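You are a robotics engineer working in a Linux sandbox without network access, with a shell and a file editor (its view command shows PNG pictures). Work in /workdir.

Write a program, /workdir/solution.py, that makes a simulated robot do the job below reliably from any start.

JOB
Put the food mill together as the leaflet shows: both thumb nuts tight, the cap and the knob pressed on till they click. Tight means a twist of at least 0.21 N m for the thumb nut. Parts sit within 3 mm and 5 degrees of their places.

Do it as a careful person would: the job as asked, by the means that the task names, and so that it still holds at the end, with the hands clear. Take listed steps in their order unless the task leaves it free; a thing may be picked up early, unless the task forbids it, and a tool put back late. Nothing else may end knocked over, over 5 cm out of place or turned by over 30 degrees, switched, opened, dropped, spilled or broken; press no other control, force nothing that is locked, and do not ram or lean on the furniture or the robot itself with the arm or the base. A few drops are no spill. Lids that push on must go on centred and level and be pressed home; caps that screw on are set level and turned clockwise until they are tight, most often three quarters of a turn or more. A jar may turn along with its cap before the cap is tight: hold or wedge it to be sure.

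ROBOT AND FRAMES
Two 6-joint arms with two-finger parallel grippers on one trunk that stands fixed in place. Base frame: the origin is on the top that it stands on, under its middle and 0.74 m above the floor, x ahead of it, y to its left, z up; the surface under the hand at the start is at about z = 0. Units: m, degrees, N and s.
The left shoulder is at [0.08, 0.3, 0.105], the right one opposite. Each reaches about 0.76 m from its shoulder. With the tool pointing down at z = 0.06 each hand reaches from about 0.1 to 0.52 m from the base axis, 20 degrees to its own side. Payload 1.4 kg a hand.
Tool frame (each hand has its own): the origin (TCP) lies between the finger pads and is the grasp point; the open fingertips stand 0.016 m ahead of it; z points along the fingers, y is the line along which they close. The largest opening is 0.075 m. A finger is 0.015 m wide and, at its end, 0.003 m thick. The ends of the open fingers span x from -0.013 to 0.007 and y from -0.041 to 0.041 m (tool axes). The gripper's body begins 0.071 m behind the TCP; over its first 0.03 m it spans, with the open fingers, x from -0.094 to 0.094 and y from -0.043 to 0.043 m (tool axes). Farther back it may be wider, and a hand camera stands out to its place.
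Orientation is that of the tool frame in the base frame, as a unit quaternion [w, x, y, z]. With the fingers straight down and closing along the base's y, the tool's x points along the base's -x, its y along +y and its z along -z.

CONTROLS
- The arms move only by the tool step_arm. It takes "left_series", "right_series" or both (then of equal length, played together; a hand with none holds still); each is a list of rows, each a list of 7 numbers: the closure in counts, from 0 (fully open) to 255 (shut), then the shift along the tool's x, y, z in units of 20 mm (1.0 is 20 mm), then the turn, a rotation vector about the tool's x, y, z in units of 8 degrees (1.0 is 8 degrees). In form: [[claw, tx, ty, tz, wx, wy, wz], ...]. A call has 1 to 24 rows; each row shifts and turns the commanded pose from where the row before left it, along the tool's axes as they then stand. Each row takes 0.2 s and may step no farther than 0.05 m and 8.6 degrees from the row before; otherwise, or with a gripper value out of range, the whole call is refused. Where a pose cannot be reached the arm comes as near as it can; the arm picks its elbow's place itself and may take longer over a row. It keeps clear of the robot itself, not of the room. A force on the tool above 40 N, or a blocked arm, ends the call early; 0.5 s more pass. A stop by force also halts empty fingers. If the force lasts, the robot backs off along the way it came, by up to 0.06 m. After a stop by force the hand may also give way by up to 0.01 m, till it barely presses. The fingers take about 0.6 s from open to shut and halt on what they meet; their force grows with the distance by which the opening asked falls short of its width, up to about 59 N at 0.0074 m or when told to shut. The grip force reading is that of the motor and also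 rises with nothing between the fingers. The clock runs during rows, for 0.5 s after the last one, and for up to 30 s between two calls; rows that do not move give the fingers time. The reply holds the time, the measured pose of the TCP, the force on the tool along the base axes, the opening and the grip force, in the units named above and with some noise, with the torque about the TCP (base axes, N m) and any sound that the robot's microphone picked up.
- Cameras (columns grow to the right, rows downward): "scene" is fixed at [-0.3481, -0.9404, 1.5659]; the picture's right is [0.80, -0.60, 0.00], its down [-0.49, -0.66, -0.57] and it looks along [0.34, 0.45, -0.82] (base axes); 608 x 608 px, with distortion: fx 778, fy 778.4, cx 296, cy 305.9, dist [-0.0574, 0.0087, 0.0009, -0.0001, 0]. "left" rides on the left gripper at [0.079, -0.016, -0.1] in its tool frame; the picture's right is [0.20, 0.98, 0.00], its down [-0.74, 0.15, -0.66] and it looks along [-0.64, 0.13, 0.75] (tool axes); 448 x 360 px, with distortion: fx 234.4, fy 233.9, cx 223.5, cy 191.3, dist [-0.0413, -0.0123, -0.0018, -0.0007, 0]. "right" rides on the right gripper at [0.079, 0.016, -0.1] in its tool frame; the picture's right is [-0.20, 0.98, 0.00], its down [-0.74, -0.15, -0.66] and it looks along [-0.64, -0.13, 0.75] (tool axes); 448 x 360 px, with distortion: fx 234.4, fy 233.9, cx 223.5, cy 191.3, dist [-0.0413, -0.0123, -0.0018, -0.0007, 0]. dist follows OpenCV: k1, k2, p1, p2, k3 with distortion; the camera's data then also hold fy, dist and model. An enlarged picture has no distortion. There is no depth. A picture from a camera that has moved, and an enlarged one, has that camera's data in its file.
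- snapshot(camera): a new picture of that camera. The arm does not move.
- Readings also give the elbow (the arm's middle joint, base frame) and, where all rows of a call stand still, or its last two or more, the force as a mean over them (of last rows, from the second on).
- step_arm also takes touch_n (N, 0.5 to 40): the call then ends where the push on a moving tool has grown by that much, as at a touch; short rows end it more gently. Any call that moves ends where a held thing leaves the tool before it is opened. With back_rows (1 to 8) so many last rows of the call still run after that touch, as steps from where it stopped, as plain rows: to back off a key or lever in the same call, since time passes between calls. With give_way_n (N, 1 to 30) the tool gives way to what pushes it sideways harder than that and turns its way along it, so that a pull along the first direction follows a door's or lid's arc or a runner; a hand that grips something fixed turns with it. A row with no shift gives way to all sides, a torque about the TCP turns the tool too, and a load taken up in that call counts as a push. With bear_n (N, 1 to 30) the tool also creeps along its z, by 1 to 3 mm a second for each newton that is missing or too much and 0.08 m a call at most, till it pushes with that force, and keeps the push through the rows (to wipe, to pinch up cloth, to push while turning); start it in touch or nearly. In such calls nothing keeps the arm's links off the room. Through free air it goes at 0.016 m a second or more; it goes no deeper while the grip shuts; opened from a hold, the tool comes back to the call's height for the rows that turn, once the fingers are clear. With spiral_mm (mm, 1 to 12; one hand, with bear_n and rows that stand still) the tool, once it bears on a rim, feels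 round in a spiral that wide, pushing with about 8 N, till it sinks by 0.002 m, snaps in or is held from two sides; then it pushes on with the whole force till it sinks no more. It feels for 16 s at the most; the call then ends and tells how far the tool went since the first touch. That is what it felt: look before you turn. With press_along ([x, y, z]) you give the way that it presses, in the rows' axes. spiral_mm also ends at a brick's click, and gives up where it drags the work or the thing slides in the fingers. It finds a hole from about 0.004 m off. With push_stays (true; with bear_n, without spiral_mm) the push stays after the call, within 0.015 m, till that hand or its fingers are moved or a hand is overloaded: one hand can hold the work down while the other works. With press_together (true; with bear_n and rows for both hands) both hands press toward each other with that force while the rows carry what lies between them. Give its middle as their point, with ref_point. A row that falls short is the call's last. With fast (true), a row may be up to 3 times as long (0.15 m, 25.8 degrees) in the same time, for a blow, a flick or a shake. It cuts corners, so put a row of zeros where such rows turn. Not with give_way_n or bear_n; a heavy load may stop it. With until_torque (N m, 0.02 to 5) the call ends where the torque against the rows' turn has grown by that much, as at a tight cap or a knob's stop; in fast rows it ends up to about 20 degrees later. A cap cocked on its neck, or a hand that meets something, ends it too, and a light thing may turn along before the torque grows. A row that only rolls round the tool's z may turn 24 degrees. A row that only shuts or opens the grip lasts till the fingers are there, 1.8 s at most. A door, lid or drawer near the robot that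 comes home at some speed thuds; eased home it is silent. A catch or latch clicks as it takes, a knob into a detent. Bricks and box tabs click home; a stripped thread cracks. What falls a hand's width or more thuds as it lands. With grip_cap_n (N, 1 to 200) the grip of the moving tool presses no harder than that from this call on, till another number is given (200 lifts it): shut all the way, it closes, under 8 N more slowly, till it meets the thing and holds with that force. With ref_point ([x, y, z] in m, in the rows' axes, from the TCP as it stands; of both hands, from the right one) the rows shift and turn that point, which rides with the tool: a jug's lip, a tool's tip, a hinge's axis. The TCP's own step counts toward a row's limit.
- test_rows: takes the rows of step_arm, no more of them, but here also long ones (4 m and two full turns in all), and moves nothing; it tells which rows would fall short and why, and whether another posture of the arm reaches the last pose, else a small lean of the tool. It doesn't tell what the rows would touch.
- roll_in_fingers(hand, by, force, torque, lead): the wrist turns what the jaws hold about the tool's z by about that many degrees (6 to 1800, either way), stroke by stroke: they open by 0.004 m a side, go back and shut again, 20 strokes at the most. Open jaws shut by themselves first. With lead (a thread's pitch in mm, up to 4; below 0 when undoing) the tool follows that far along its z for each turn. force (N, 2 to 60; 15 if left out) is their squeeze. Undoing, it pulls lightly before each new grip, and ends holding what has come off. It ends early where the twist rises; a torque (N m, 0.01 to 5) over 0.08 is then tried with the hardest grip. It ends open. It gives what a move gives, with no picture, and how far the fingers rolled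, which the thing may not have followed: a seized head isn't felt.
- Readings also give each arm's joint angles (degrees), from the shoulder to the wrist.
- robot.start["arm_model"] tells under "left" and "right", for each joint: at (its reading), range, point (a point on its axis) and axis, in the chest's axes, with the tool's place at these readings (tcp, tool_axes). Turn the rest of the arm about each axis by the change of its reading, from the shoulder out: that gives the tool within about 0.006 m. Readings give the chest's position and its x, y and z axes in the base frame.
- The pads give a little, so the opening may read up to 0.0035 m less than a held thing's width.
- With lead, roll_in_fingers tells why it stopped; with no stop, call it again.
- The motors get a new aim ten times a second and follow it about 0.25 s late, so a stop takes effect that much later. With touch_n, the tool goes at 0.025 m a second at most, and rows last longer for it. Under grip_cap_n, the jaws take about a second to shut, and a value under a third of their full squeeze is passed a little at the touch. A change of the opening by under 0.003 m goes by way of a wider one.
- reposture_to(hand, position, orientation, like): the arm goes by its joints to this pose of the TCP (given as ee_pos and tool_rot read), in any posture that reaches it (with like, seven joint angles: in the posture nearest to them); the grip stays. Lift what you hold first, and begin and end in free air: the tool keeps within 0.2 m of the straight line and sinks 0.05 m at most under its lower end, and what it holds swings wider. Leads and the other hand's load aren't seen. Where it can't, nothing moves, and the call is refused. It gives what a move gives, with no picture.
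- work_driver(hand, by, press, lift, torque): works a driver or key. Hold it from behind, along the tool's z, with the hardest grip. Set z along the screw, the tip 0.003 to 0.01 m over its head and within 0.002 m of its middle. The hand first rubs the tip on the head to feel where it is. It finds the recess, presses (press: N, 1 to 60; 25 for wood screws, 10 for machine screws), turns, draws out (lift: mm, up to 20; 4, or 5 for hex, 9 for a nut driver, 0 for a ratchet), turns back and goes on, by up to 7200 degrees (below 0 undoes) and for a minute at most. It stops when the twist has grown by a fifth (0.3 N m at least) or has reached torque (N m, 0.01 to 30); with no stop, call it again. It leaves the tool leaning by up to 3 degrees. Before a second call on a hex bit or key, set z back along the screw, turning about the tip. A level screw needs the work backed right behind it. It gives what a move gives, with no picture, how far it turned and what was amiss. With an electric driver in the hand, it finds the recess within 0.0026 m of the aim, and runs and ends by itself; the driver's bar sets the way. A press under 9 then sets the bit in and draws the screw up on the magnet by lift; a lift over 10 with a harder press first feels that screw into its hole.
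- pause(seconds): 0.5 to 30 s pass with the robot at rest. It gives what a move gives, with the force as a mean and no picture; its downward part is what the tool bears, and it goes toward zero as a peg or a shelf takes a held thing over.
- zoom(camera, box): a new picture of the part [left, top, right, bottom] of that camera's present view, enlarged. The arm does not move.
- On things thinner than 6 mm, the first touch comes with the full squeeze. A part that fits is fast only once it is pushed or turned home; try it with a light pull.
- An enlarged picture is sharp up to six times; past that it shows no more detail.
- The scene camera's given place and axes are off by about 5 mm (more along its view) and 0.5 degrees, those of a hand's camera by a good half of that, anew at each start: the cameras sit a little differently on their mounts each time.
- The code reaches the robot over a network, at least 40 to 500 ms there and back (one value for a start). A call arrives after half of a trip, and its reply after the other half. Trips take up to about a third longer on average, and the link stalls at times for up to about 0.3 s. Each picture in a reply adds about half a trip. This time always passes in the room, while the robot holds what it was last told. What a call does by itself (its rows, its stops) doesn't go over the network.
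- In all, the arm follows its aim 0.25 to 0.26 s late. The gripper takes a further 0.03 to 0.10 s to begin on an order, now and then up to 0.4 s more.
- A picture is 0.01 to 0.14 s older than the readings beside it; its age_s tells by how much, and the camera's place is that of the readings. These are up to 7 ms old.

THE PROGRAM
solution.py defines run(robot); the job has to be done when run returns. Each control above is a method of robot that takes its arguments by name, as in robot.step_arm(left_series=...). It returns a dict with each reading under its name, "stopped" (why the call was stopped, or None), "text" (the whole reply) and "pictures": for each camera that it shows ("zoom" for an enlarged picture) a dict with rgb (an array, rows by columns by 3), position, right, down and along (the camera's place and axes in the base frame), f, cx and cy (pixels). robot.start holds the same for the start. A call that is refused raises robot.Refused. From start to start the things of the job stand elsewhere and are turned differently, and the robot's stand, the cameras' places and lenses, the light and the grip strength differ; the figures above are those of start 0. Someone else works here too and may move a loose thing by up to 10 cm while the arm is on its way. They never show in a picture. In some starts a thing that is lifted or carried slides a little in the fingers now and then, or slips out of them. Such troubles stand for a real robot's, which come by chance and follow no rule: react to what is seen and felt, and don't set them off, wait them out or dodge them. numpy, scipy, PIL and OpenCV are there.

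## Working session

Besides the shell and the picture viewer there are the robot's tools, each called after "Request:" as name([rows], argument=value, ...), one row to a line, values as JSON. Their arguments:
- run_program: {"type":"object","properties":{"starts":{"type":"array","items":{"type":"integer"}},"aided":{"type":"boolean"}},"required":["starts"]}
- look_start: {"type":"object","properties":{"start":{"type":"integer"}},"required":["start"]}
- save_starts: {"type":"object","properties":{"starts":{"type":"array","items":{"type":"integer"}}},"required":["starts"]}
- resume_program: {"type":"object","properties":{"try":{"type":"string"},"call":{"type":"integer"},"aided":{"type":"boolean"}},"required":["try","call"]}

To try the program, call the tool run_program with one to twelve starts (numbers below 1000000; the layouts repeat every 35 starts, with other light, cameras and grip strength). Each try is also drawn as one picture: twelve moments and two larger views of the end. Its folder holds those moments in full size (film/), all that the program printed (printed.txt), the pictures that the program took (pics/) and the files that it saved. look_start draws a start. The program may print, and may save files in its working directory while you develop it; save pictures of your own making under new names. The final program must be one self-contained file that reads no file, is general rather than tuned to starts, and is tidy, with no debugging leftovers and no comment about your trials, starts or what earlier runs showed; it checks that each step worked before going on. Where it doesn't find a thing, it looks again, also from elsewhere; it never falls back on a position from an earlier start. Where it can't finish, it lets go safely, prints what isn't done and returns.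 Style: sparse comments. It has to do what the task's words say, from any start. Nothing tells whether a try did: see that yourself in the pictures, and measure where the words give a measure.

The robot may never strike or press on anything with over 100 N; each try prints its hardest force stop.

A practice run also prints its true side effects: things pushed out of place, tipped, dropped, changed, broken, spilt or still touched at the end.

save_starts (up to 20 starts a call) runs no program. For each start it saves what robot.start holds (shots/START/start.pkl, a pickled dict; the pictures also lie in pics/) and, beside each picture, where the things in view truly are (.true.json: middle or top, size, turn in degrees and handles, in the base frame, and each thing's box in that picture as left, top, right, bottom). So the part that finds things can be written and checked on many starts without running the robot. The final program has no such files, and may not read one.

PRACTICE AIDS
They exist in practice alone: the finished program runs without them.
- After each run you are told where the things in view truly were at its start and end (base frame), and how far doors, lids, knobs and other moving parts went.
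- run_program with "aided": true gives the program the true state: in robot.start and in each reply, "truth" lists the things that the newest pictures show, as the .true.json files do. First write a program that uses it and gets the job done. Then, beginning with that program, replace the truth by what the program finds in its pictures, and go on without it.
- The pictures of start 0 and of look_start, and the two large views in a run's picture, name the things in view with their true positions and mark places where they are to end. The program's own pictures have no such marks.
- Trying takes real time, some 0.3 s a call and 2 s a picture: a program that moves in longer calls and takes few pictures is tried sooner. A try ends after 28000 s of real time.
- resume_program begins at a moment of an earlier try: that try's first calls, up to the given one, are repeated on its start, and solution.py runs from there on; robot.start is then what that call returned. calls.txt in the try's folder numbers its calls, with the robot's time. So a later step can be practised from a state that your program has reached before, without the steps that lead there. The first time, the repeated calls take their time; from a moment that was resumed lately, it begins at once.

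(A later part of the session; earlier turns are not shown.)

```bash
cd /workdir; cat src/60_sight.py src/70_survey.py
```

```text
# ---------------------------------------------------------------- looking

def rig_colours(rgb):
    """Masks of the board's green and the foot's red."""
    r, g, b = np.moveaxis(cv2.blur(rgb, (3, 3)).astype(np.float32) + 2, -1, 0)
    return (g > 1.12 * r) & (g > 1.06 * b), (r > 1.45 * g) & (r * b > 1.45 * g * g) & (r > 45)


def overhead(view, image, z, shrink=1):
    """The image laid out on the grid's cells at this height; 0 outside the view."""
    H = view.on_level(z) @ FROM_CELL @ np.diag([shrink, shrink, 1])
    size = GRID[1] // shrink, GRID[0] // shrink
    out = cv2.warpPerspective(image, H, size, flags=cv2.INTER_NEAREST | cv2.WARP_INVERSE_MAP)
    rows, columns = np.arange(size[1], dtype=np.float32), np.arange(size[0], dtype=np.float32)
    depth = np.add.outer(np.float32(H[2, 1]) * rows + np.float32(H[2, 2]), np.float32(H[2, 0]) * columns)
    return out * ((depth > 0.02) & (depth < (0.5 if view.arm else 9)))


class Sight:
    """The cameras, their calibration, and the moves that looking takes."""

    def __init__(self, robot):
        self.robot, self.arms = robot, []
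        self.arms += [Arm(robot, name, self.report) for name in ('left', 'right')]
        self.wholes = {arm: View(robot.start['pictures'][arm.name if arm else 'scene']) for arm in self.arms + [None]}
        self.mast = Body(Mesh(*[rod(*piece) for piece in MAST]), np.eye(4))
        self.scene_fix, self.foot, self.board = np.eye(4), None, None
        self.parts, self.loads, self.pools, self.ceiling = [], {}, {}, 0.115
        near = np.min([norm(places() - arm.base[:2], axis=-1) for arm in self.arms], axis=0) < 0.43
        self.clutter = self.unseen = np.where(near, 0.16, 0.3).astype(np.float32)
        self.slopes, self.squeeze, self.sounds = self.clutter, None, []

    def report(self, reply):
        for arm in self.arms:
            if arm.name + '_ee_pos' in reply:
                arm.read(reply)
        self.sounds += [sound for sound in ('snap', 'click', 'pop') if sound in str(reply.get('heard'))]
        log('HEARD', reply['heard']) if reply.get('heard') else None  # DEV

    def other(self, arm):
        return self.arms[arm is self.arms[0]]

    def standing(self, but=()):
        return [b for b in [self.foot] + self.parts if b is not None and b not in but]

    def heights(self, but=()):
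        """Around a part in a tight spot, the clutter is taken at its lowest likely height."""
        tight = self.squeeze is not None and norm(places() - self.squeeze[:2], axis=-1) < 0.16
        return stamp(np.maximum(np.where(tight, self.slopes, self.clutter), self.ceiling), self.standing(but))

    def space(self, arm, but=()):
        return Space(self.heights(but), arm, self.other(arm))

    def snap(self, arm, box=None):
        """A picture from this arm's camera (None: the scene camera), enlarged if a box is given."""
        name = arm.name if arm else 'scene'
        reply = self.robot.snapshot(camera=name) if box is None else self.robot.zoom(camera=name, box=box)
        self.report(reply)
        view = View(reply['pictures'][name if box is None else 'zoom'])
        view.screens = [self.mast] + [b for a in self.arms for b in a.bodies()[:3 if a is arm else None]]
        if arm:
            view.arm, view.q, view.width = arm, arm.solve(shift(arm.drift) @ view.T @ inv(arm.given_lens)), arm.width
            self.repose(view)
        else:
            view.T = self.scene_fix @ view.T
        keep_view(view)  # DEV
        return view

    def repose(self, view):
        arm = view.arm
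        view.T = arm.tool(view.q + arm.offset) @ arm.lens
        view.riders = [(arm.hand(view.width), inv(arm.lens))]

    def open_to(self, camera, point, radius, carrier):
        """How much of the place around the point the robot leaves open to a camera with this pose."""
        P = move(inv(camera), point + radius * SIDES[::8] * [1, 1, 0.6])
        screens = [(b.mesh, inv(camera) @ b.T) for a in self.arms if a is not carrier for b in a.bodies()]
        screens += [(carrier.hand(), inv(carrier.lens))] if carrier else []
        return 1 - np.any([hidden(P, mesh, M, 0) for mesh, M in screens], axis=0).mean()

    def zoom(self, arm, point, radius):
        """An enlarged picture around the point; None if that is out of view."""
        whole = self.wholes[arm]
        camera = arm.tool() @ arm.lens if arm else self.scene_fix @ whole.T
        P = move(inv(camera), point)
        if P[2] < 0.03 or not whole.shows(whole.pixel(P), 8) or self.open_to(camera, point, radius / 2, arm) < 0.15:
            return None
        half = np.clip(whole.f * radius * norm(P) / P[2] ** 2 / whole.size[1], 1 / 12, 0.5) * whole.size
        u = np.clip(whole.pixel(P), half, whole.size - half)
        return self.snap(arm, np.round(np.r_[u - half, u + half]).astype(int).tolist())

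    def go(self, arm, goal, space=None):
        """Takes a free way to this posture; False if there is none."""
        load, space = self.loads.get(arm), space or self.space(arm)
        for shyness in (0.003, 0.012, 0.02, 0.03):
            if abs(arm.q - goal).max() < 1.5 * DEG:
                return True
            arm.anchor()
            way = space.route(goal, load, shyness)
            if way is None:
                return False
            dense = np.vstack([np.linspace(a, b, 24 // len(way) + 1)[1:] for a, b in zip([arm.q] + way, way)])
            if (space.from_robot(dense).min() > 0.035 or arm.allows(dense)) and all(self.reach(arm, q) for q in way):
                return True
        return False

    def reach(self, arm, q):
        """One leg of a way; False if the robot's own guard ends it early."""
        if arm.glide([q], 0.75 if arm in self.loads else 1.0)['stopped']:
            raise Trouble(f'the {arm.name} arm met something on its way')
        log('fell short', (arm.q - q) / DEG) if arm.adrift or abs(arm.q - q).max() > 4 * DEG else None  # DEV
        return not arm.adrift and norm(arm.balls(arm.q)[0] - arm.balls(q)[0], axis=1).max() < 0.025

    def pool(self, arm):
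        if arm not in self.pools:
            self.pools[arm] = postures(arm)
        return self.pools[arm]

    def outlooks(self, arm, space, point, near, far, spare=0.03):
        """Free postures whose camera has the point in the open part of its picture."""
        q, cameras = self.pool(arm)
        P = ((point - cameras[:, :3, 3])[:, None] @ cameras[:, :3, :3])[:, 0]
        x, y = P[:, 0] / P[:, 2], P[:, 1] / P[:, 2]
        good = (P[:, 2] > 0) & (abs(x) < 0.45) & (abs(y + 0.42) < 0.18) & (abs(norm(P, axis=1) - (near + far) / 2) < (far - near) / 2)
        k = rng.permutation(np.flatnonzero(good))[:500]
        k = k[space.clear(q[k], 0.02, load=self.loads.get(arm), shyness=0.006)]
        k = k[space.sees(cameras[k, :3, 3], point, spare)] if spare else k
        return q[k], cameras[k]

    def rise_from_start(self):
        for arm in self.arms:
            T = arm.tool()
            outward = unit((T[:3, 3] - arm.base) * [1, 1, 0])
            arm.straight(rise(0.02) @ T, 0.5)
            arm.straight(shift(0.11 * UP - 0.03 * outward) @ spin(22 * DEG * np.cross(outward, UP), T[:3, 3]) @ T, 0.7)

    def sweep(self, arm, bearings):
        """Pictures from high up, all round the arm's own base."""
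        views = []
        for k, bearing in enumerate(bearings):
            way = 1 - 2 * (k % 2)
            q = np.array([-arm.side * bearing, -32 + 6 * way, 108 - 4 * way, 80, 8 * way, -14 * way]) * DEG
            if self.go(arm, q):
                views.append(self.snap(arm))
        return views

    def find_foot(self, views):
        """The pose at which the foot covers most red and its board most green."""
        red, green, seen = np.zeros((3, GRID[0] // 4, GRID[1] // 4), np.float32)
        for view in views:
            shown = 1 - view.mask(view.obstacles(()))
            for total, mask in zip((green, red, seen), (*rig_colours(view.rgb), 1)):
                total += overhead(view, shown * mask, 0.022, 4)
        red, green, best = red / (seen + 0.5), green / (seen + 0.5), (0.0, None)
        around = (np.moveaxis(np.indices((121, 121)), 0, -1) - 60) * 4 * CELL
        for yaw in degrees(0, 360, 5):
            x, y = np.moveaxis(around @ turn(2, yaw)[:2, :2], -1, 0) / MM
            foot, board = (abs(x) < 124) & (abs(y) < 69), (abs(x) < 408) & (abs(y - 65) < 153)
            rim = (abs(x) < 170) & (abs(y) < 115) & ~foot
            score = (cv2.filter2D(red, -1, (foot / foot.sum() - rim / rim.sum()).astype(np.float32), borderType=0)
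                     + cv2.filter2D(green, -1, ((board & ~foot) / board.sum()).astype(np.float32), borderType=0))
            at = np.unravel_index(score.argmax(), score.shape)
            if score[at] > best[0]:
                best = score[at], shift([*(CORNER + 4 * CELL * np.array(at)), 0]) @ turn(2, yaw)
        log('foot', float(best[0]), best[1][:2, 3], rotvec(best[1]) / DEG)  # DEV
        if best[0] > 0.6:
            self.foot, self.board = Body(FOOT, best[1], 'foot'), Body(BOARD, best[1].copy(), 'board')
        return self.foot is not None

    def calibrate_lens(self, arm, views):
        """Finds where the camera truly sits from the fingers in its pictures."""
        width = views[0].width / MM
        fingers = Body(Mesh(jaw(1, width, True), jaw(-1, width, True)), np.eye(4))
        for view in views:
            view.T, view.riders, view.screens, view.kept = arm.given_lens.copy(), [], [], view.screens
        shifts = lattice(6 * MM, 0.5 * MM) @ arm.given_lens[:3, :3].T
        best = sum(votes(view, fingers.mesh, fingers.T[None], shifts, 0.5 * MM) for view in views).argmax()
        carry(views, shift(-shifts[best]))
        mount = loose(views, views[0].T[:3, 3], [2.5, 2.5, 5], 0.15, views[0].T[:3, :3])
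        outlines = align([(view, fingers) for view in views], [mount], (8, 5, 3, 3), pixels=True)
        arm.lens = views[0].T
        log('lens', arm.name, (arm.lens - arm.given_lens)[:3, 3] / MM, float(agreement(outlines)))  # DEV
        for view in views:
            view.screens = view.kept
            self.repose(view)

    def calibrate(self, views, rounds):
        """Fits joint offsets, scene camera and foot to all these views. rounds: lists of reaches in pixels."""
        rig, plate = [self.foot, self.board], Body(Mesh(FOOT_PLATE), None)
        masks = {}

        def paint(view, body):
            if view not in masks:
                green, red = rig_colours(view.rgb)
                masks[view] = [cv2.GaussianBlur(cv2.morphologyEx(np.uint8(m) * 200, cv2.MORPH_CLOSE, np.ones((5, 5))), (0, 0), 1.2)
                               for m in (red, red | green)]
            return masks[view][body is self.board]

        for reaches in rounds:
            coarse, plate.T = reaches[0] > 10, self.foot.T.copy()
            joints = [Freedom({v: arm.sway(v.q + arm.offset) for v in views if v.arm is arm}, DOUBT, arm.errors)
                      for arm in self.arms]
            scene = [v for v in views if not v.arm]
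            before = scene[0].T
            freedoms = joints + [loose(rig + [plate], self.foot.T[:3, 3], [30, 30, 0.5], [0.03, 0.03, 5]),
                                 loose(scene, before[:3, 3], 8, 0.7)]
            freedoms += [loose([v], v.T[:3, 3], 0.7, 0.2) for v in views if v.arm and not coarse]
            pairs = [(v, b) for v in views for b in (plate if coarse else self.foot, self.board)]
            others = () if coarse else self.standing() + [self.board]
            outlines = align(pairs, freedoms, reaches, others, paint if coarse else None, pixels=True)
            self.scene_fix = scene[0].T @ inv(before) @ self.scene_fix
            for arm, freedom in zip(self.arms, joints):
                arm.correct(freedom.x)
            for view in views:
                if view.arm:
                    self.repose(view)
            log('cal', reaches, *[np.round(a.errors / np.repeat([DEG, MM], [6, 3]), 1) for a in self.arms], self.foot.T[:3, 3], rotvec(self.foot.T)[2] / DEG, float(agreement(outlines)))  # DEV
        spots = (places() - self.board.middle[:2]) @ self.board.T[:2, :2]
        self.floor = np.float32(BOARD_TOP * MM * (abs(spots) < np.ptp(BOARD.points, axis=0)[:2] / 2).all(2))
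        self.pools = {}
        return agreement([o for o in outlines if o.body is self.foot])

    def park(self, arm):
        """Draws the arm back, turned away from the other one."""
        return self.go(arm, arm.parked)


# ---------------------------------------------------------------- finding the parts

SHOWN, GROUND, FOREIGN, DARK, PALE, RED, TAN = 1 << np.arange(7, dtype=np.uint8)


def leaning(tilts, step=15, spins=(0,)):
    """Attitudes with these tilts toward all sides, about a step apart, each at these spins (degrees)."""
    counts = [max(round(360 * np.sin(tilt * DEG) / step), 1) for tilt in tilts]
    sides = [turn(2, np.arange(n) * 2 * np.pi / n) for n in counts]
    leans = np.vstack([Z @ turn(1, tilt * DEG) @ inv(Z) for Z, tilt in zip(sides, tilts)])
    return each(leans, turn(2, np.multiply(spins, DEG)))


def rolled(rolls, yaws):
    return each(turn(2, np.multiply(yaws, DEG)), turn(0, np.multiply(rolls, DEG)))


# Per kind: its tint and, for each way to lie, the blot that it makes (height, half length, radius in mm) and its attitudes.
LOOKS = {
    'bowl': (PALE, [(38, 0, 60, leaning([0, 8], 8))]),
    'bridge': (RED, [(15, 104, 12, rolled([0, 90], np.arange(-6, 7, 1.5)))]),
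    'hopper': (FOREIGN, [(52, 0, 72, leaning([0, 9], 9, range(0, 180, 4)))]),
    'sieve': (PALE, [(4, 0, 44, leaning([0, 7, 14, 21, 153], 7))]),
    'paddle': (DARK, [(10, 0, 34, leaning([0, 8, 16, 24, 32, 62], 9, range(0, 180, 12)))]),
    'tube': (DARK, [(60, 0, 10, leaning([0])), (11, 38, 10, turn(2, degrees(-10, 11, 4)) @ turn(1, np.pi / 2))]),
    'crank': (PALE, [(18, 30, 11, rolled([0, 90, -90], np.r_[-15:16:5, 165:196:5]))]),
    'knob': (TAN, [(20, 0, 12, leaning([0, 79, 180]))]),
    'bush': (PALE, [(26, 0, 11, leaning([0])), (14, 0, 12, leaning([35, 90]))]),
    'nut': (DARK, [(10, 0, 12, leaning([0, 18, 35, 90, 145, 180], 18))]),
    'cap': (RED, [(9, 0, 10, leaning([0, 35, 90, 180], 20))]),
}
COUNTS = {kind: 2 if kind in ('tube', 'nut') else 1 for kind in LOOKS}


def hues(rgb):
    """Red over green, blue over green and brightness, as logarithms."""
    r, g, b = np.moveaxis(np.log(cv2.blur(rgb, (3, 3)).astype(np.float32) + 6), -1, 0)
    return np.dstack([r - g, b - g, (r + g + b) / 3])


def grow(mask, by):
    size = np.ones((2 * abs(by) + 1,) * 2, np.uint8)
    return (cv2.dilate if by > 0 else cv2.erode)(np.uint8(mask), size) > 0


def facing(view, point):
    """How well a view shows this point: its pixels per mm there, 0 if hidden."""
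    P = move(inv(view.T), point)
    u = view.pixel(P)
    if P[2] < 0.03 or not view.shows(u, 6) or not view.flags[int(u[1]), int(u[0])] & SHOWN:
        return 0.0
    return view.f * MM / norm(P)


class Survey(Sight):
    """Knows where the parts lie and how high everything else is."""

    def sample_wood(self, views):
        spots = move(self.board.T, rng.uniform([-0.4, -0.15, 0], [0.4, -0.1, 0], (900, 3)))
        found = {}
        for view in views:
            u = view.project(spots)
            x, y = u[view.shows(u)].astype(int).T
            found.setdefault(view.arm, []).append(hues(view.rgb)[y, x][view.mask(view.obstacles(()))[y, x] == 0])
        overall = np.median(np.vstack([c for some in found.values() for c in some]), axis=0)
        self.wood = {arm: np.median(np.vstack(some + [[overall] * 50]), axis=0) for arm, some in found.items()}

    def shows_board(self, view, z):
        back = np.linalg.inv(view.on_level(z)).astype(np.float32)
        v, u = np.indices(view.size[::-1], np.float32)
        x, y, w = [a * u + b * v + c for a, b, c in back]
        return (w > 0) & (self.floor.ravel()[cells(np.dstack([x, y]) / np.maximum(w, 0.1)[..., None])] > 0)

    def tint(self, view):
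        """Sorts the view's pixels by colour."""
        warm, blue, light = np.moveaxis(hues(view.rgb) - self.wood[view.arm].astype(np.float32), -1, 0)
        board, rim = self.shows_board(view, 0) | self.shows_board(view, BOARD_TOP * MM), int(view.f / 80) + 1
        plain = (blue > -0.14) & (blue < 0.1) & (warm < 0.17) & (light > -1.15)
        green, wood = (warm < -0.33) & grow(board, rim), (blue - warm < 0.15) & ~grow(board, -rim)
        ground = plain & (green | wood | grow(board, rim) & ~grow(board, -rim))
        _, labels, stats, _ = cv2.connectedComponentsWithStats(np.uint8(grow(ground, -1)), connectivity=4)
        wide = (labels > 0) & (stats[labels, cv2.CC_STAT_AREA] > 1500)
        shown = ~grow(view.mask(view.obstacles(())), 2) & (view.rgb.max(2) > 0)
        red = warm > 0.35
        view.flags = shown * (SHOWN + GROUND * wide + FOREIGN * ~ground + RED * red
                              + DARK * (~ground & ~red & (light < -0.45))
                              + PALE * (~ground & ~red & (light > -0.15) & (blue > 0.03))
                              + TAN * ((blue < -0.13) & (warm > -0.12) & ~red & (light > -0.9)))
        return view

    def carve(self, views):
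        """Lowers the clutter wherever bare ground was seen through the air."""
        heights = np.full(GRID, 1.0, np.float32)
        for z in np.array([130, 100, 80, 64, 48, 36, 26, BOARD_TOP, 8, 0]) * MM:
            votes, looks = np.zeros((2, *GRID), np.uint8)
            for flags in (overhead(view, view.flags, z) for view in views if view.arm):
                votes += flags & GROUND > 0
                looks += flags & SHOWN
            heights[(votes > looks // 5) & (z > self.floor - MM)] = z
        self.unseen = np.minimum(self.unseen, heights)
        self.tidy()

    def tidy(self):
        """Takes what is known out of the clutter. Nothing is taken to rise steeply from open ground."""
        known = self.shadow(self.standing())
        for arm in self.arms:
            known |= norm(places() - arm.base[:2], axis=-1) < 0.075
        clutter = cv2.morphologyEx(self.unseen * ~known, cv2.MORPH_OPEN, np.ones((3, 3)))
        inland = cv2.distanceTransform(np.uint8(clutter > self.floor + MM), cv2.DIST_L2, 5) * CELL
        self.clutter = np.minimum(clutter, 0.065 + 2 * inland).clip(self.floor)
        self.slopes = np.minimum(clutter, 1.3 * inland).clip(self.floor)

    def shadow(self, bodies):
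        """The ground that these bodies hide."""
        under = stamp(np.zeros(GRID), bodies) > 0
        return grow(under, 4) | grow(under, 12) & (self.floor > 0)

    def tour(self, arm, spots, most, seen):
        """Pictures that together show the spots from several sides. seen: the cameras that looked before."""
        space = self.space(arm)
        q, cameras = self.pool(arm)
        k = rng.permutation(len(q))[:2500]
        k = k[space.clear(q[k], 0.02, load=self.loads.get(arm), shyness=0.012)][:700]
        q, cameras = q[k], np.concatenate([cameras[k], np.reshape(seen, (-1, 4, 4))])
        P = move(inv(cameras), spots)
        x, y, rays = P[..., 0] / P[..., 2], P[..., 1] / P[..., 2], unit(cameras[:, None, :3, 3] - spots)
        worth = ((P[..., 2] > 0.1) & (abs(x) < 0.85) & (abs(y + 0.48) < 0.28) & (rays[..., 2] > 0.5)
                 ) * np.clip((0.46 - norm(P, axis=2)) / 0.16, 0, 1)
        want, chosen = np.ones_like(worth), []

        def spend(k):
            want[:] *= 1 - worth[k] * (0.4 + 0.6 * np.clip(1 - angle(rays, rays[k]) / (35 * DEG), 0, 1))

        for k in range(len(q), len(cameras)):
            spend(k)
        for _ in range(most if len(q) else 0):
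            gains = (worth * want).sum(1)[:len(q)]
            if gains.max() < 0.022 * len(spots):
                break
            chosen.append(gains.argmax())
            spend(chosen[-1])
        views = []
        while chosen:
            k = min(chosen, key=lambda k: abs((q[k] - arm.q) * [2, 1, 1, 1, 1, 1]).max())
            chosen.remove(k)
            if self.go(arm, q[k], space):
                views.append(self.snap(arm))
        return views

    def shares(self, views, flag, height):
        """Per cell: the share of the views that show this flag at this height over the ground."""
        share = 0
        for floor in (0, BOARD_TOP * MM):
            hits, looks = np.zeros((2, *GRID), np.uint8)
            for view in views:
                flags = overhead(view, view.unknown, floor + height)
                hits += flags & flag > 0
                looks += flags & SHOWN
            share = share + hits / (looks + np.float32(0.7)) * (abs(self.floor - floor) < MM)
        return share

    def blots(self, views, bare, tint, height, half, radius):
        """Places and bearings at which most views show such a blot amid bare ground."""
        step = 1 + (half + radius > 30)
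        share, bare = (cv2.resize(np.float32(m), None, fx=1 / step, fy=1 / step, interpolation=cv2.INTER_AREA)
                       for m in (self.shares(views, tint, height * MM), bare))
        n = int((half + radius + 24) * MM / (step * CELL))
        around = (np.moveaxis(np.indices((2 * n + 1,) * 2), 0, -1) - n) * step * CELL / MM
        best, bearing = np.full((2, *share.shape), -1, np.float32)
        for yaw in degrees(0, 180, 5 if half else 180):
            x, y = np.moveaxis(around @ turn(2, yaw)[:2, :2], -1, 0)
            gap = np.hypot(np.maximum(abs(x) - half, 0), y) - radius
            inner, outer = (np.float32(m / m.sum()) for m in (gap < 0, (gap > 10) & (gap < 22)))
            score = cv2.filter2D(share, -1, inner - 0.7 * outer) * np.minimum(cv2.filter2D(bare, -1, outer) / 0.4, 1)
            bearing[score > best] = yaw
            best = np.maximum(best, score)
        apart = 2 * int((half + radius) * MM / (step * CELL)) + 1
        peaks = np.argwhere((best == cv2.dilate(best, np.ones((apart, apart)))) & (best > 0.12))
        return [(float(best[i, j]), CORNER + CELL * (step * np.array([i, j]) + (step - 1) / 2), float(bearing[i, j]))
                for i, j in peaks]

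    def likeness(self, body, views, others):
        """How well the views bear the body out, by its edges and by its tint."""
        scores = []
        for view in views:
            outline = Outline(view, body, others, 120)
            if len(outline) > 8 and outline.share > 0.3:
                outline.seek(3, view.rgb)
                x, y = np.round((outline.u * 3 + outline.u.mean(0)) / 4).astype(int).T
                share = (view.flags[y, x] & LOOKS[body.kind][0] > 0).mean()
                scores.append(outline.agreement().mean() * min(0.5 + share, 1))
        return np.sum(scores) / (len(scores) + 0.25)

    def fit(self, body, views, others, reaches, spread, tilt, count=100):
        """Fits the body to copies of the views; reaches in mm."""
        views = [copy.copy(view) for view in views]
        freedoms = [loose([body], body.middle, spread, tilt)] + [loose([v], v.T[:3, 3], 0.6, 0.2) for v in views]
        align([(v, body) for v in views], freedoms, reaches, others, count=count)
        return views

    def witnesses(self, views, kind, point, others, most=5):
        """The views that show such a part here best, from different sides."""
        probe, chosen = Body(SHAPES[kind], shift(point - SHAPES[kind].middle)), []
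        for view in sorted(views, key=lambda v: -facing(v, point)):
            if facing(view, point) and len(chosen) < most \
                    and all(angle(view.T[:3, 3] - point, v.T[:3, 3] - point) > 12 * DEG for v in chosen) \
                    and Outline(view, probe, others, 40).share > 0.55:
                chosen.append(view)
        return chosen

    def guesses(self, kind, attitudes, place, views):
        """The likeliest poses for a part that lies near this place, with their votes."""
        mesh = SHAPES[kind]
        grain = (3 if mesh.radius > 0.04 else 2) * MM
        poses = shift([*place, 0]) @ attitudes @ shift(-mesh.middle)
        poses = rise(-(poses[:, 2, :3] @ mesh.points.T).min(1) - poses[:, 2, 3]) @ poses
        ground = self.floor.ravel()[cells(place + lattice(mesh.radius + 0.01, mesh.radius / 3)[:, :2])]
        heights = np.arange(ground.min(), ground.max() + (0.013 if kind in ('bridge', 'crank') else MM), 4 * MM)
        shifts = lattice(6 * grain, grain, heights)
        score = np.mean([votes(v, mesh, poses, shifts, grain, v.unknown & SHOWN == 0) for v in views], axis=0)
        best, out = score.max(1) - 0.8 * score.mean(), []
        for k in np.argsort(-best)[:40]:
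            if len(out) < 4 and all(angle(poses[k, :3, 2], T[:3, 2]) > 12 * DEG for _, T in out):
                out.append((float(best[k]), shift(shifts[score[k].argmax()]) @ poses[k]))
        return [guess for guess in out if guess[0] > 0.7 * out[0][0]]

    def recognise(self, kind, poses, views, others):
        """The best fit that starts from one of these poses, and its likeness."""
        tried = []
        for T in poses:
            body = Body(SHAPES[kind], T, kind)
            near = [b for b in others if norm(b.middle - body.middle) < b.mesh.radius + 0.2]
            tried.append((body, self.likeness(body, self.fit(body, views, near, (4, 2.5, 1.2), 3, 3), near)))
        return max(tried, key=lambda found: found[1])

    def search(self, kind, views, count=1, near=None, but=()):
        """Finds so many parts of a kind that are not known yet."""
        tint, ways = LOOKS[kind]
        others, suspects, found = self.standing(but), [], []
        for view in views:
            view.unknown = view.flags * ~grow(view.mask(view.obstacles(others)), 1)
        bare = grow(self.shares(views, GROUND, 0) > 0.2, 1)
        blots = [(*blot, way) for way in ways for blot in self.blots(views, bare, tint, *way[:3])]
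        blots = [b for b in blots if (near is None or norm(b[1] - near[:2]) < 0.16)
                 and (abs((b[1] - self.board.middle[:2]) @ self.board.T[:2, :2]) < [0.62, 0.33]).all()]
        blots.sort(key=lambda blot: -blot[0])
        for strength, place, yaw, (height, *_, attitudes) in blots[:4 if SHAPES[kind].radius > 0.04 else 20]:
            if sum(s[0] > 0.42 for s in suspects) >= count + 1 or strength < 0.25 * blots[0][0]:
                break
            among = self.witnesses(views, kind, np.r_[place, self.floor.ravel()[cells(place)] + height * MM], others)
            if among:
                guesses = self.guesses(kind, turn(2, yaw) @ attitudes, place, among)
                mesh = SHAPES[kind]
                around = move(guesses[0][1], mesh.middle) + (mesh.radius + 4 * MM) * turn(2, degrees(0, 360, 15))[:, :3, 0]
                score = (guesses[0][0] + 0.2 * strength) * min(0.3 + bare.ravel()[cells(around)].mean(), 1)
                suspects.append((score, strength, [T for _, T in guesses], among))
        for score, strength, poses, among in sorted(suspects, key=lambda s: -s[0])[:count + 2]:
            body, likeness = self.recognise(kind, poses, among, others)
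            log('  blot', kind, strength, body.middle, float(score), float(likeness), len(among), len(suspects))  # DEV
            if likeness > 0.42:
                found.append((likeness + 2 * score, body))
        bodies = []
        for _, body in sorted(found, key=lambda f: -f[0]):
            if len(bodies) < count and all(norm(body.middle - b.middle) > 0.018 for b in bodies + others):
                bodies.append(body)
        return bodies

    def missing(self):
        held = self.parts + list(self.loads.values())
        return [(kind, n) for kind in COUNTS for n in [COUNTS[kind] - sum(b.kind == kind for b in held)] if n]

    def spots(self):
        return move(self.board.T, np.mgrid[-0.55:0.56:0.025, -0.17:0.26:0.025, 0.01:0.02].reshape(3, -1).T)

    def take_stock(self, views, near=None):
        self.carve([self.tint(view) for view in views])
        for kind, count in self.missing():
            self.parts += self.search(kind, views, count, near)
        self.tidy()

    def get_bearings(self):
        """Calibrates the arms and finds the parts."""
        self.rise_from_start()
        views = []
        for bearings in ((-80, -50, -20, 10, 40, 68), (-65, -35, -5, 25, 55, 85)):
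            for arm in self.arms:
                self.park(self.other(arm))
                own = self.sweep(arm, bearings)
                self.calibrate_lens(arm, own)
                views += own
                self.park(arm)
            views.append(self.snap(None))
            if self.find_foot(views):
                break
        else:
            raise Trouble('the foot of the mill is not to be seen')
        self.calibrate(views, [(40, 28), (20, 14), (7, 4)])
        self.sample_wood(views)
        self.carve([self.tint(view) for view in views])
        for arm in self.arms:
            views += self.tour(arm, self.spots(), 11, [view.T for view in views if view.arm])
            self.park(arm)
        if self.calibrate(views, [(16, 10), (7, 5), (4, 3)]) < 0.4:
            raise Trouble('the arms could not be calibrated')
        self.unseen = np.maximum(self.unseen, np.float32(0.16))
        self.take_stock(views)
        self.ceiling = 0.0
```

```bash
cd /workdir; cat src/20_shapes.py src/30_vision.py
```

```text
# ---------------------------------------------------------------- shapes (mm; origin under the middle)

class Mesh:
    def __init__(self, *solids):
        starts = np.cumsum([0] + [len(v) for v, _ in solids])
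        self.points = np.vstack([v for v, _ in solids]) * MM
        faces = np.vstack([f + s for (_, f), s in zip(solids, starts)])
        a, b, c = self.points[faces.T]
        normals = np.cross(b - a, c - a)
        real = norm(normals, axis=1) > 1e-13
        self.faces, self.normals = faces[real], unit(normals[real])
        self.areas = norm(normals[real], axis=1) / 2
        self.levels = (self.normals * a[real]).sum(1)
        sides = np.sort(np.vstack([self.faces[:, k] for k in ([0, 1], [1, 2], [2, 0])]), axis=1)
        order = np.lexsort(sides.T)
        sides, owner = sides[order], order % len(self.faces)
        twin = np.flatnonzero((sides[1:] == sides[:-1]).all(1))
        self.edges, self.flanks = sides[twin], np.c_[owner[twin], owner[twin + 1]]
        self.sharp = angle(*self.normals[self.flanks.T]) > 38 * DEG
        self.middle = (self.points.min(0) + self.points.max(0)) / 2
        self.radius = norm(self.points - self.middle, axis=1).max()
        self.heart = self.areas @ self.points[self.faces].mean(1) / self.areas.sum()
        self.samples, self.contours = {}, {}

    def dots(self, step):
        """Points all over the surface, about a step apart."""
        if step not in self.samples:
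            dice = np.random.default_rng(0)
            a, b = self.points[self.edges[self.sharp].T]
            k = np.repeat(np.arange(len(a)), np.ceil(3 * norm(a - b, axis=1) / step).astype(int))
            on_edges = a[k] + dice.random((len(k), 1)) * (b - a)[k]
            k = np.repeat(np.arange(len(self.faces)), np.ceil(3 * self.areas / step ** 2).astype(int))
            on_faces = (dice.dirichlet([1, 1, 1], len(k))[..., None] * self.points[self.faces[k]]).sum(1)
            P = np.vstack([self.points, on_edges, on_faces])
            cell = np.round(P / step).astype(np.int64) @ [1 << 40, 1 << 20, 1]
            self.samples[step] = P[np.unique(cell, return_index=True)[1]]
        return self.samples[step]


def loft(*rings, hollow=False):
    m, n = len(rings), len(rings[0])
    V, i = np.vstack(rings), np.arange(n)
    j, F = (i + 1) % n, []
    for k in range(m if hollow else m - 1):
        a, b = k * n, (k + 1) % m * n
        F += [np.c_[a + i, a + j, b + j], np.c_[a + i, b + j, b + i]]
    if not hollow:
        V = np.vstack([V, np.mean(rings[0], 0), np.mean(rings[-1], 0)])
        F += [np.c_[j, i, [m * n] * n], np.c_[(m - 1) * n + i, (m - 1) * n + j, [m * n + 1] * n]]
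    return V, np.vstack(F)


def ring(r, z, n=32, x=0.0):
    a, r = np.arange(n) * 2 * np.pi / n, r * (1 + np.pi ** 2 / (3 * n * n))
    return np.c_[x + r * np.cos(a), r * np.sin(a), [z] * n]


def lathe(*profile, n=32, x=0.0, hollow=False):
    return loft(*[ring(r, z, n, x) for r, z in profile], hollow=hollow)


def rect(x0, x1, y0, y1, z, r=0.0):
    corners = (x1 - r, y1 - r), (x0 + r, y1 - r), (x0 + r, y0 + r), (x1 - r, y0 + r)
    return np.array([[x + r * np.cos(a), y + r * np.sin(a), z] for k, (x, y) in enumerate(corners)
                     for a in (k + np.linspace(0, 1, 5 if r else 1)) * np.pi / 2])


def box(x0, x1, y0, y1, z0, z1, r=0.0):
    return loft(rect(x0, x1, y0, y1, z0, r), rect(x0, x1, y0, y1, z1, r))


def rod(a, b, r, n=10, ends=0.0):
    a, b = np.array(a, float), np.array(b, float)
    z = unit(b - a)
    x = unit(np.cross(z, [0.3, 0.5, 0.8]))
    V, F = lathe((r, -ends), (r, norm(b - a) + ends), n=n)
    return a + V @ np.array([x, np.cross(z, x), z]), F


def bore(r, z0, z1, x):
    return lathe((r, z0), (r + 0.3, (z0 + z1) / 2), (r, z1 + 0.01), n=16, x=x, hollow=True)


def blade(start):
    return loft(*[move(turn(2, (start + 120 * t) * DEG) @ rise(0.3 + 15.7 * t),
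                       [[9, 0, 0], [9, 0, 3.2], [43, 0, 3.2], [43, 0, 0]]) for t in np.linspace(0, 1, 13)])


def jaw(side, width, pad=False):
    """One finger in the tool's frame; pad: only the part whose edges show clearly."""
    levels = [(-61, -95, 5.4, 25.6), (-53, -95, 4.2, 24), (-42, -61, 3.1, 20.6)]
    if pad:
        levels = [(-60.8, -72, 5.4, 25.6), (-48, -62.7, 3.5, 23.1)]
    return loft(*[rect(x, 6.5, *sorted(side * (width / 2 + np.array([inner, outer]))), z)
                  for z, x, inner, outer in levels + [(-10.7, -29.1, 0.9, 7.6), (16, -5.9, 0, 2.8)]])


def gripper(width, side):
    """The whole hand at this opening (mm)."""
    span = max(width / 2 + 27, 46)
    return Mesh(jaw(1, width), jaw(-1, width), box(-95, 7, -span, span, -69, -61), box(-90, 4, -46, 46, -88, -69),
                rod((-44, 0, -88), (-44, 0, -150), 31), rod((-20, 0, -120), (80, -16 * side, -114), 7, 4),
                rod((79, -16 * side, -100), (95, -19 * side, -119), 16, 8))


ROD_X, ROD_TOP, BOARD_TOP, FOOT_TOP = 102, 153.2, 16, 28
FOOT_PLATE = box(-124.5, 124.5, -69.5, 69.5, BOARD_TOP, FOOT_TOP, 24)
FOOT_RING = lathe((52.5, FOOT_TOP), (50.5, 33), (48.5, 33), (46.5, FOOT_TOP), (47.5, 23), n=48, hollow=True)
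RODS = [lathe((3.9, FOOT_TOP), (3.9, 151.5), (2.9, ROD_TOP), n=16, x=x) for x in (-ROD_X, ROD_X)]
BOARD = Mesh(box(-408, 408, -88, 218, 0, BOARD_TOP))
FOOT = Mesh(FOOT_PLATE, FOOT_RING, *RODS)
LOBES = 14.4 + 0.52 * np.cos(np.arange(48) * np.pi / 2)
EARS = box(81, 117, -15, 15, 56, 59), box(-117, -81, -15, 15, 56, 59), bore(5, 56, 59, ROD_X), bore(5, 56, 59, -ROD_X)
TRIMS = {'hopper': Mesh(*EARS), 'paddle': Mesh(blade(0), blade(180))}     # what shows the spin of a round part

SHAPES = {
    'tube': Mesh(lathe((4.55, 0), (10.86, 0), (10.86, 95), (4.55, 95), hollow=True)),
    'bowl': Mesh(lathe((41.6, 0), (55.9, 12), (62.4, 26), (69.9, 44.7), (68.6, 46), (59.4, 26), (52.9, 13),
                       (42.3, 4), n=48)),
    'hopper': Mesh(lathe((41.9, 0), (49.8, 0), (49.8, 10.6), (81.2, 58.9), (78.5, 59), (48, 10.6), (48, 3.3),
                         (41.9, 3.3), n=48, hollow=True), *EARS),
    'sieve': Mesh(lathe((47, 0), (47, 2.7), n=48), lathe((6.1, 2.7), (6.1, 19.7), (4.2, 23.5), n=16)),
    'paddle': Mesh(lathe((11.9, 0), (11.9, 24.5), (10.9, 25.5), n=24), lathe((6.4, 25.5), (6.4, 64.2), (5.6, 65), n=20),
                   box(-4, 4, -4, 4, 65, 76.2), lathe((2.9, 76.2), (2.9, 86.3), (1.8, 87.4), n=16), blade(0), blade(180)),
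    'bush': Mesh(lathe((7.2, 0), (11.9, 0), (11.9, 27), (7.2, 27), hollow=True)),
    'bridge': Mesh(box(-117, 117, -13.85, 13.85, 0, 10),
                   bore(4.7, 0, 10, ROD_X), bore(4.7, 0, 10, -ROD_X), bore(7.75, 0, 10, 0)),
    'nut': Mesh(loft(ring(4.3, 0, 48), ring(9.56, 0, 48), ring(9.56, 5, 48), ring(LOBES, 5, 48), ring(LOBES, 17, 48),
                     ring(4.3, 18, 48), hollow=True)),
    'crank': Mesh(loft(rect(-4.93, 4.93, -4.93, 4.93, 0, 0.05), rect(-12, 72.3, -12.1, 12.1, 0, 6),
                       rect(-12, 72.3, -12.1, 12.1, 10.9, 6), rect(-4.93, 4.93, -4.93, 4.93, 10.9, 0.05), hollow=True),
                  lathe((4.46, 10.9), (4.46, 29.8), (3.2, 31), n=16, x=62.4)),
    'knob': Mesh(lathe((4.5, 15), (4.5, 0), (10.9, 0), (10.9, 7), (14.4, 16), (14.9, 22), (14.9, 34), (13.7, 38.5),
                       (10.8, 41), (6, 42))),
    'cap': Mesh(lathe((3.25, 9), (3.25, 0), (10.9, 0), (10.9, 13), (10.5, 15), (9.3, 16.4), (7, 17))),
}


# ---------------------------------------------------------------- fitting shapes to pictures

class Body:
    def __init__(self, mesh, T, kind=None, grip=None):
        self.mesh, self.T, self.kind, self.grip = mesh, T, kind, grip

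    @property
    def middle(self):
        return move(self.T, self.mesh.middle)


def camera_pose(picture):
    u, _, v = np.linalg.svd(np.c_[picture['right'], picture['down'], picture['along']])
    return pose(u @ v, picture['position'])


class View:
    """An undistorted picture, its camera's pose T, and the robot's own parts that may stand in the way."""

    def __init__(self, picture):
        self.rgb, self.f = np.asarray(picture['rgb']), picture['f']
        self.centre = np.array([picture['cx'], picture['cy']])
        self.K = np.array([[self.f, 0, self.centre[0]], [0, self.f, self.centre[1]], [0, 0, 1]])
        if picture.get('dist') is not None:
            lens = self.K.copy()
            lens[1, 1] = picture['fy']
            self.rgb = cv2.undistort(self.rgb, lens, np.asarray(picture['dist']), None, self.K)
        self.size = np.array(self.rgb.shape[1::-1])
        self.T = camera_pose(picture)
        self.riders, self.screens, self.arm, self.q, self.maps = [], [], None, None, {}

    def pixel(self, P):
        return self.centre + self.f * P[..., :2] / np.maximum(P[..., 2:], MM)

    def project(self, P):
        return self.pixel(move(inv(self.T), P))

    def shows(self, u, rim=3):
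        return ((u > rim) & (u < self.size - 1 - rim)).all(-1)

    def obstacles(self, bodies):
        """Meshes with their poses in the camera's frame."""
        back = inv(self.T)
        return self.riders + [(b.mesh, back @ b.T) for b in self.screens + list(bodies)]

    def mask(self, obstacles):
        out = np.zeros(self.rgb.shape[:2], np.uint8)
        for mesh, M in obstacles:
            P = move(M, mesh.points)[mesh.faces[mesh.normals @ inv(M)[:3, 3] > mesh.levels]]
            for corners in np.round(self.pixel(P[P[..., 2].min(1) > 0.01]) * 8).astype(np.int32):
                cv2.fillConvexPoly(out, corners, 1, shift=3)
        return out

    def on_level(self, z):
        """The homography from (x, y) at this height to pixels."""
        M = inv(self.T)[:3]
        return self.K @ np.c_[M[:, :2], M[:, 2] * z + M[:, 3]]


def hidden(P, mesh, M, slack):
    """Which of these points, in the camera's frame, lie behind the mesh."""
    out, rays = np.zeros(len(P), bool), unit(P)
    middle = move(M, mesh.middle)
    near = np.flatnonzero(middle @ middle - (rays @ middle) ** 2 < mesh.radius ** 2)
    front = mesh.faces[mesh.normals @ inv(M)[:3, 3] - mesh.levels > 1e-6] if len(near) else []
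    if len(front):
        a, b, c = move(M, mesh.points)[front.T]
        sides = np.cross([b, c, a], [c, a, b])
        sides = (sides / (sides[0] * a).sum(1)[:, None]).astype(np.float32)
        a, b, c = sides @ (P[near] - slack * rays[near]).T.astype(np.float32)
        out[near] = ((np.minimum(np.minimum(a, b), c) >= -1e-6) & (a + b + c > 1)).any(0)
    return out


class Outline:
    """Samples along the edges that a body should show in a view."""

    def __init__(self, view, body, others=(), count=240):
        self.view, self.body = view, body
        mesh, M = body.mesh, inv(view.T) @ body.T
        front = (mesh.normals @ inv(M)[:3, 3] > mesh.levels)[mesh.flanks]
        rim = front[:, 0] != front[:, 1]
        shown = np.flatnonzero(rim | (mesh.sharp & front[:, 0]))
        a, b = move(M, mesh.points)[mesh.edges[shown].T]
        length = np.minimum(norm(view.pixel(a) - view.pixel(b), axis=1), 700) * (np.maximum(a, b)[:, 2] > 0.03)
        ends = np.cumsum(length)
        at = np.arange(1, ends[-1], max(2.5, ends[-1] / (8 * count)))
        k = np.searchsorted(ends, at)
        P = b[k] + ((ends[k] - at) / length[k])[:, None] * (a - b)[k]
        keep = np.flatnonzero((P[:, 2] > 0.03) & view.shows(view.pixel(P)))
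        if len(keep) > count:
            keep = keep[np.linspace(0, len(keep) - 1, count).astype(int)]
        keep = keep[~hidden(P[keep], mesh, M, 0.4 * MM)]
        whole = len(keep)
        for other, N in view.obstacles(o for o in others if o is not body):
            if len(keep):
                keep = keep[~hidden(P[keep], other, N, 1.5 * MM)]
        self.share = len(keep) / max(whole, 1)
        P, k = P[keep], k[keep]
        self.points, self.u, self.rim = move(inv(M), P), view.pixel(P), rim[shown][k]
        self.ways, self.along = unit(b - a)[k] @ M[:3, :3], unit(view.pixel(P + 1e-3 * (b - a)[k]) - self.u)
        self.across = self.along[:, ::-1] * [1, -1]
        self.fine = view.f * MM / np.median(P[:, 2]) if len(P) else 1.0      # pixels per mm

    def __len__(self):
        return len(self.u)

    def seek(self, reach, image):
        """Notes the strongest colour steps across each sample."""
        offsets = np.arange(-int(reach) - 3, int(reach) + 4)
        line = self.u[:, None] + offsets[:, None] * self.across[:, None]
        profile = sum(cv2.remap(image, (line + side * self.along[:, None]).astype(np.float32), None, cv2.INTER_LINEAR,
                                borderMode=cv2.BORDER_REPLICATE).astype(np.float32) for side in (-1.3, 0, 1.3))
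        profile = profile.reshape(len(self), len(offsets), -1)
        step = norm(2 * (profile[:, 3:-1] - profile[:, 1:-3]) + (profile[:, 4:] - profile[:, :-4]) / 2, axis=2) / 18
        left, mid, right = step[:, :-2], step[:, 1:-1], step[:, 2:]
        peaks = np.where((mid >= left) & (mid > right) & (mid > 2.2), mid, 0)
        best = np.arange(len(self))[:, None], np.argsort(-peaks, axis=1)[:, :4]
        exact = offsets[3:-3] + (left - right) / 2 / np.minimum(left - 2 * mid + right, -1e-6)
        strength = peaks[best]
        self.found = np.where(strength > 0, exact[best], 1e3)
        self.trust = np.minimum(strength / 10, 1) * np.sqrt(strength / (strength[:, :1] + 1e-9))

    def misfit(self, scale):
        """Each sample's distance to its likeliest edge, its weight, and its slope over a twist of the body."""
        view, W = self.view, move(self.body.T, self.points)
        P = move(inv(view.T), W)
        gaps = self.found - ((view.pixel(P) - self.u) * self.across).sum(1)[:, None]
        weights = self.trust / (1 + (gaps / scale) ** 2) ** 2
        best = np.arange(len(P)), weights.argmax(1)
        slope = view.f / P[:, 2:] * np.c_[self.across, -(self.across * P[:, :2]).sum(1) / P[:, 2]] @ view.T[:3, :3].T
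        return gaps[best], weights[best], np.c_[slope, np.cross(W, slope)]

    def agreement(self):
        slack = max(1.5, 0.45 * self.fine)
        gaps, weights, _ = self.misfit(slack)
        return np.minimum(3 * weights, 1) * (abs(gaps) < slack)


class Freedom:
    """Unknowns that move views or bodies. Each member has a basis from the unknowns to its twist in the base frame."""

    def __init__(self, bases, spread, x=None):
        self.bases, self.spread = bases, np.asarray(spread, float)
        self.x = np.zeros(len(self.spread)) if x is None else x.copy()


def loose(members, pivot, slide, tilt, axes=np.eye(3)):
    """Lets the members move as one, by about so many mm along and degrees about the axes."""
    basis = np.block([[axes, np.cross(pivot, axes.T).T], [np.zeros((3, 3)), axes]])
    spread = np.r_[np.broadcast_to(slide, 3) * MM, np.broadcast_to(tilt, 3) * DEG]
    return Freedom({member: basis for member in members}, spread)


def depth_free(view, point):
    """Lets the camera slide toward the point, so that a slight error in a shape's size is not taken for depth."""
    return Freedom({view: np.r_[unit(point - view.T[:3, 3]), 0, 0, 0][:, None]}, [8 * MM])


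def align(pairs, freedoms, reaches, others=(), paint=None, count=240, pixels=False):
    """Moves what is free till the bodies' outlines lie on the views' edges. reaches: in mm, or in pixels."""
    ends = np.cumsum([0] + [len(f.x) for f in freedoms])
    bases = {}
    for f, a, b in zip(freedoms, ends, ends[1:]):
        for member, basis in f.bases.items():
            bases.setdefault(member, np.zeros((6, ends[-1])))[:, a:b] = basis
    x, prior = np.concatenate([f.x for f in freedoms]), np.concatenate([f.spread for f in freedoms]) ** -2
    for reach in reaches:
        outlines = [o for o in (Outline(view, body, others, count) for view, body in pairs) if len(o) > 3]
        for o in outlines:
            o.reach = reach if pixels else max(reach * o.fine, 3)
            o.seek(o.reach, paint(o.view, o.body) if paint else o.view.rgb)
        for share in (0.7, 0.5, 0.35, 0.25):
            H, g = np.diag(prior), -prior * x
            for o in outlines:
                scale = max(share * o.reach, 0.9)
                gaps, weights, J = o.misfit(scale)
                B = np.zeros((6, len(x))) + bases.get(o.body, 0) - bases.get(o.view, 0)
                Jw = J.T * weights / scale ** 2
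                H, g = H + B.T @ (Jw @ J) @ B, g + B.T @ (Jw @ gaps)
            step = np.linalg.solve(H, g)
            x += step
            for member, basis in bases.items():
                twist, at = basis @ step, member.T[:3, 3]
                member.T = shift(twist[:3] + np.cross(twist[3:], at)) @ spin(twist[3:], at) @ member.T
    for f, a, b in zip(freedoms, ends, ends[1:]):
        f.x = x[a:b]
    return outlines


def agreement(outlines):
    return np.concatenate([o.agreement() for o in outlines]).mean() if outlines else 0.0


def edge_maps(view, coarse):
    """Edge strength in eight directions, in the picture shrunk by this factor."""
    if coarse not in view.maps:
        image = cv2.GaussianBlur(view.rgb.astype(np.float32), (0, 0), 0.5 * coarse + 0.3)
        image = cv2.resize(image, None, fx=1 / coarse, fy=1 / coarse)
        gx, gy = cv2.Sobel(image, -1, 1, 0, scale=1 / 8), cv2.Sobel(image, -1, 0, 1, scale=1 / 8)
        xx, xy, yy = (gx * gx).sum(2), (gx * gy).sum(2), (gy * gy).sum(2)
        steep, way = np.sqrt(xx + yy), np.arctan2(2 * xy, xx - yy) / 2
        strength = 255 * steep / (steep + 3) * steep / (cv2.dilate(steep, np.ones((3, 3))) + 1e-3)
        maps = [np.uint8(strength * np.cos(way - k * np.pi / 8) ** 6) for k in range(8)]
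        view.maps[coarse] = np.array([np.maximum(m, cv2.dilate(m, np.ones((3, 3))) // 4 * 3) for m in maps])
    return view.maps[coarse]


SIDES = unit(np.c_[turn(2, np.arange(240) * 2.39996)[:, :2, 0], np.tan(np.arcsin(np.linspace(-0.995, 0.995, 240)))])


def contour(mesh, side):
    """Points on the edges that the mesh shows to this side, and the edges' directions."""
    if side not in mesh.contours:
        eye = mesh.middle + 0.25 * SIDES[side]
        front = (mesh.normals @ eye > mesh.levels)[mesh.flanks]
        a, b = mesh.points[mesh.edges[(front[:, 0] != front[:, 1]) | (mesh.sharp & front[:, 0])].T]
        length = norm(np.cross(b - a, SIDES[side]), axis=1)
        at = np.linspace(0.003, 0.997, 160) * length.sum()
        k = np.searchsorted(np.cumsum(length), at)
        P = b[k] + ((np.cumsum(length)[k] - at) / length[k])[:, None] * (a - b)[k]
        keep = np.flatnonzero(~hidden(P - eye, mesh, shift(-eye), 0.4 * MM))
        keep = keep[np.linspace(0, len(keep) - 1, 48).astype(int)]
        mesh.contours[side] = P[keep], unit(b - a)[k[keep]]
    return mesh.contours[side]


def tally(view, P, ways, shifts, grain, covered=None):
    """For each set of edge points (base frame) and each shift: how much of it lies on edges, to about this grain."""
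    middle = P[0].mean(0)
    coarse = int(np.clip(np.round(grain * view.f / norm(view.T[:3, 3] - middle) / 1.3), 1, 8))
    maps = edge_maps(view, coarse)
    if covered is not None:
        maps = np.where(cv2.resize(np.uint8(covered), maps.shape[:0:-1], interpolation=cv2.INTER_NEAREST), np.uint8(50), maps)
    u = view.project(P)
    along = view.project(P + MM * ways) - u
    ways = np.round(np.arctan2(along[..., 0], -along[..., 1]) * 8 / np.pi).astype(np.int32) % 8
    steps = np.round((view.project(middle + shifts) - view.project(middle)) / coarse).astype(np.int32).clip(-99, 99)
    rim = 2 * abs(steps).max() + 2
    maps = np.pad(maps, ((0, 0), (rim, rim), (rim, rim)), constant_values=50)
    _, rows, columns = maps.shape
    u = np.clip(np.round((u + 0.5) / coarse - 0.5) + rim, rim // 2, [columns - rim // 2 - 1, rows - rim // 2 - 1]).astype(np.int32)
    at, steps = (ways * rows + u[..., 1]) * columns + u[..., 0], steps[:, 1] * columns + steps[:, 0]
    total = np.zeros((len(P), len(steps)), np.uint16)
    for point in at.T:
        total += maps.take(point[:, None] + steps)
    return total / np.float32(255 * at.shape[1])


def votes(view, mesh, poses, shifts, grain, covered=None):
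    """The tally for a mesh in each of these poses."""
    sides, which = np.unique(((move(inv(poses), view.T[:3, 3]) - mesh.middle) @ SIDES.T).argmax(1), return_inverse=True)
    P, ways = np.swapaxes([contour(mesh, side) for side in sides], 0, 1)[:, which]
    return tally(view, move(poses, P), move(poses, P + ways) - move(poses, P), shifts, grain, covered)


def best_step(bodies, views, others, shifts, grain, motions=np.eye(4)[None], caution=1.0):
    """The motion and shift after which the bodies' outlines lie best on the views' edges; small ones are preferred."""
    outlines = [o for o in (Outline(view, body, others, 90) for view in views for body in bodies) if len(o) > 5]
    total = np.ones((len(motions), len(shifts)))
    for o in outlines:
        poses = motions @ o.body.T
        total += len(o) * tally(o.view, move(poses, o.points), o.ways @ np.swapaxes(poses[:, :3, :3], 1, 2), shifts, grain)
    total *= 1 - caution * (22 * norm(shifts, axis=1) + 0.25 * norm(rotvec(motions), axis=1)[:, None])
    m, k = np.unravel_index(total.argmax(), total.shape)
    return shift(shifts[k]) @ motions[m]


def carry(members, motion):
    for member in members:
        member.T = motion @ member.T


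def lattice(reach, step, heights=(0,)):
    """Shifts within a disc, at each of these heights."""
    line = np.arange(-round(reach / step), round(reach / step) + 1) * step
    return np.array([[x, y, z] for x in line for y in line for z in heights if np.hypot(x, y) < reach + step / 2])
```

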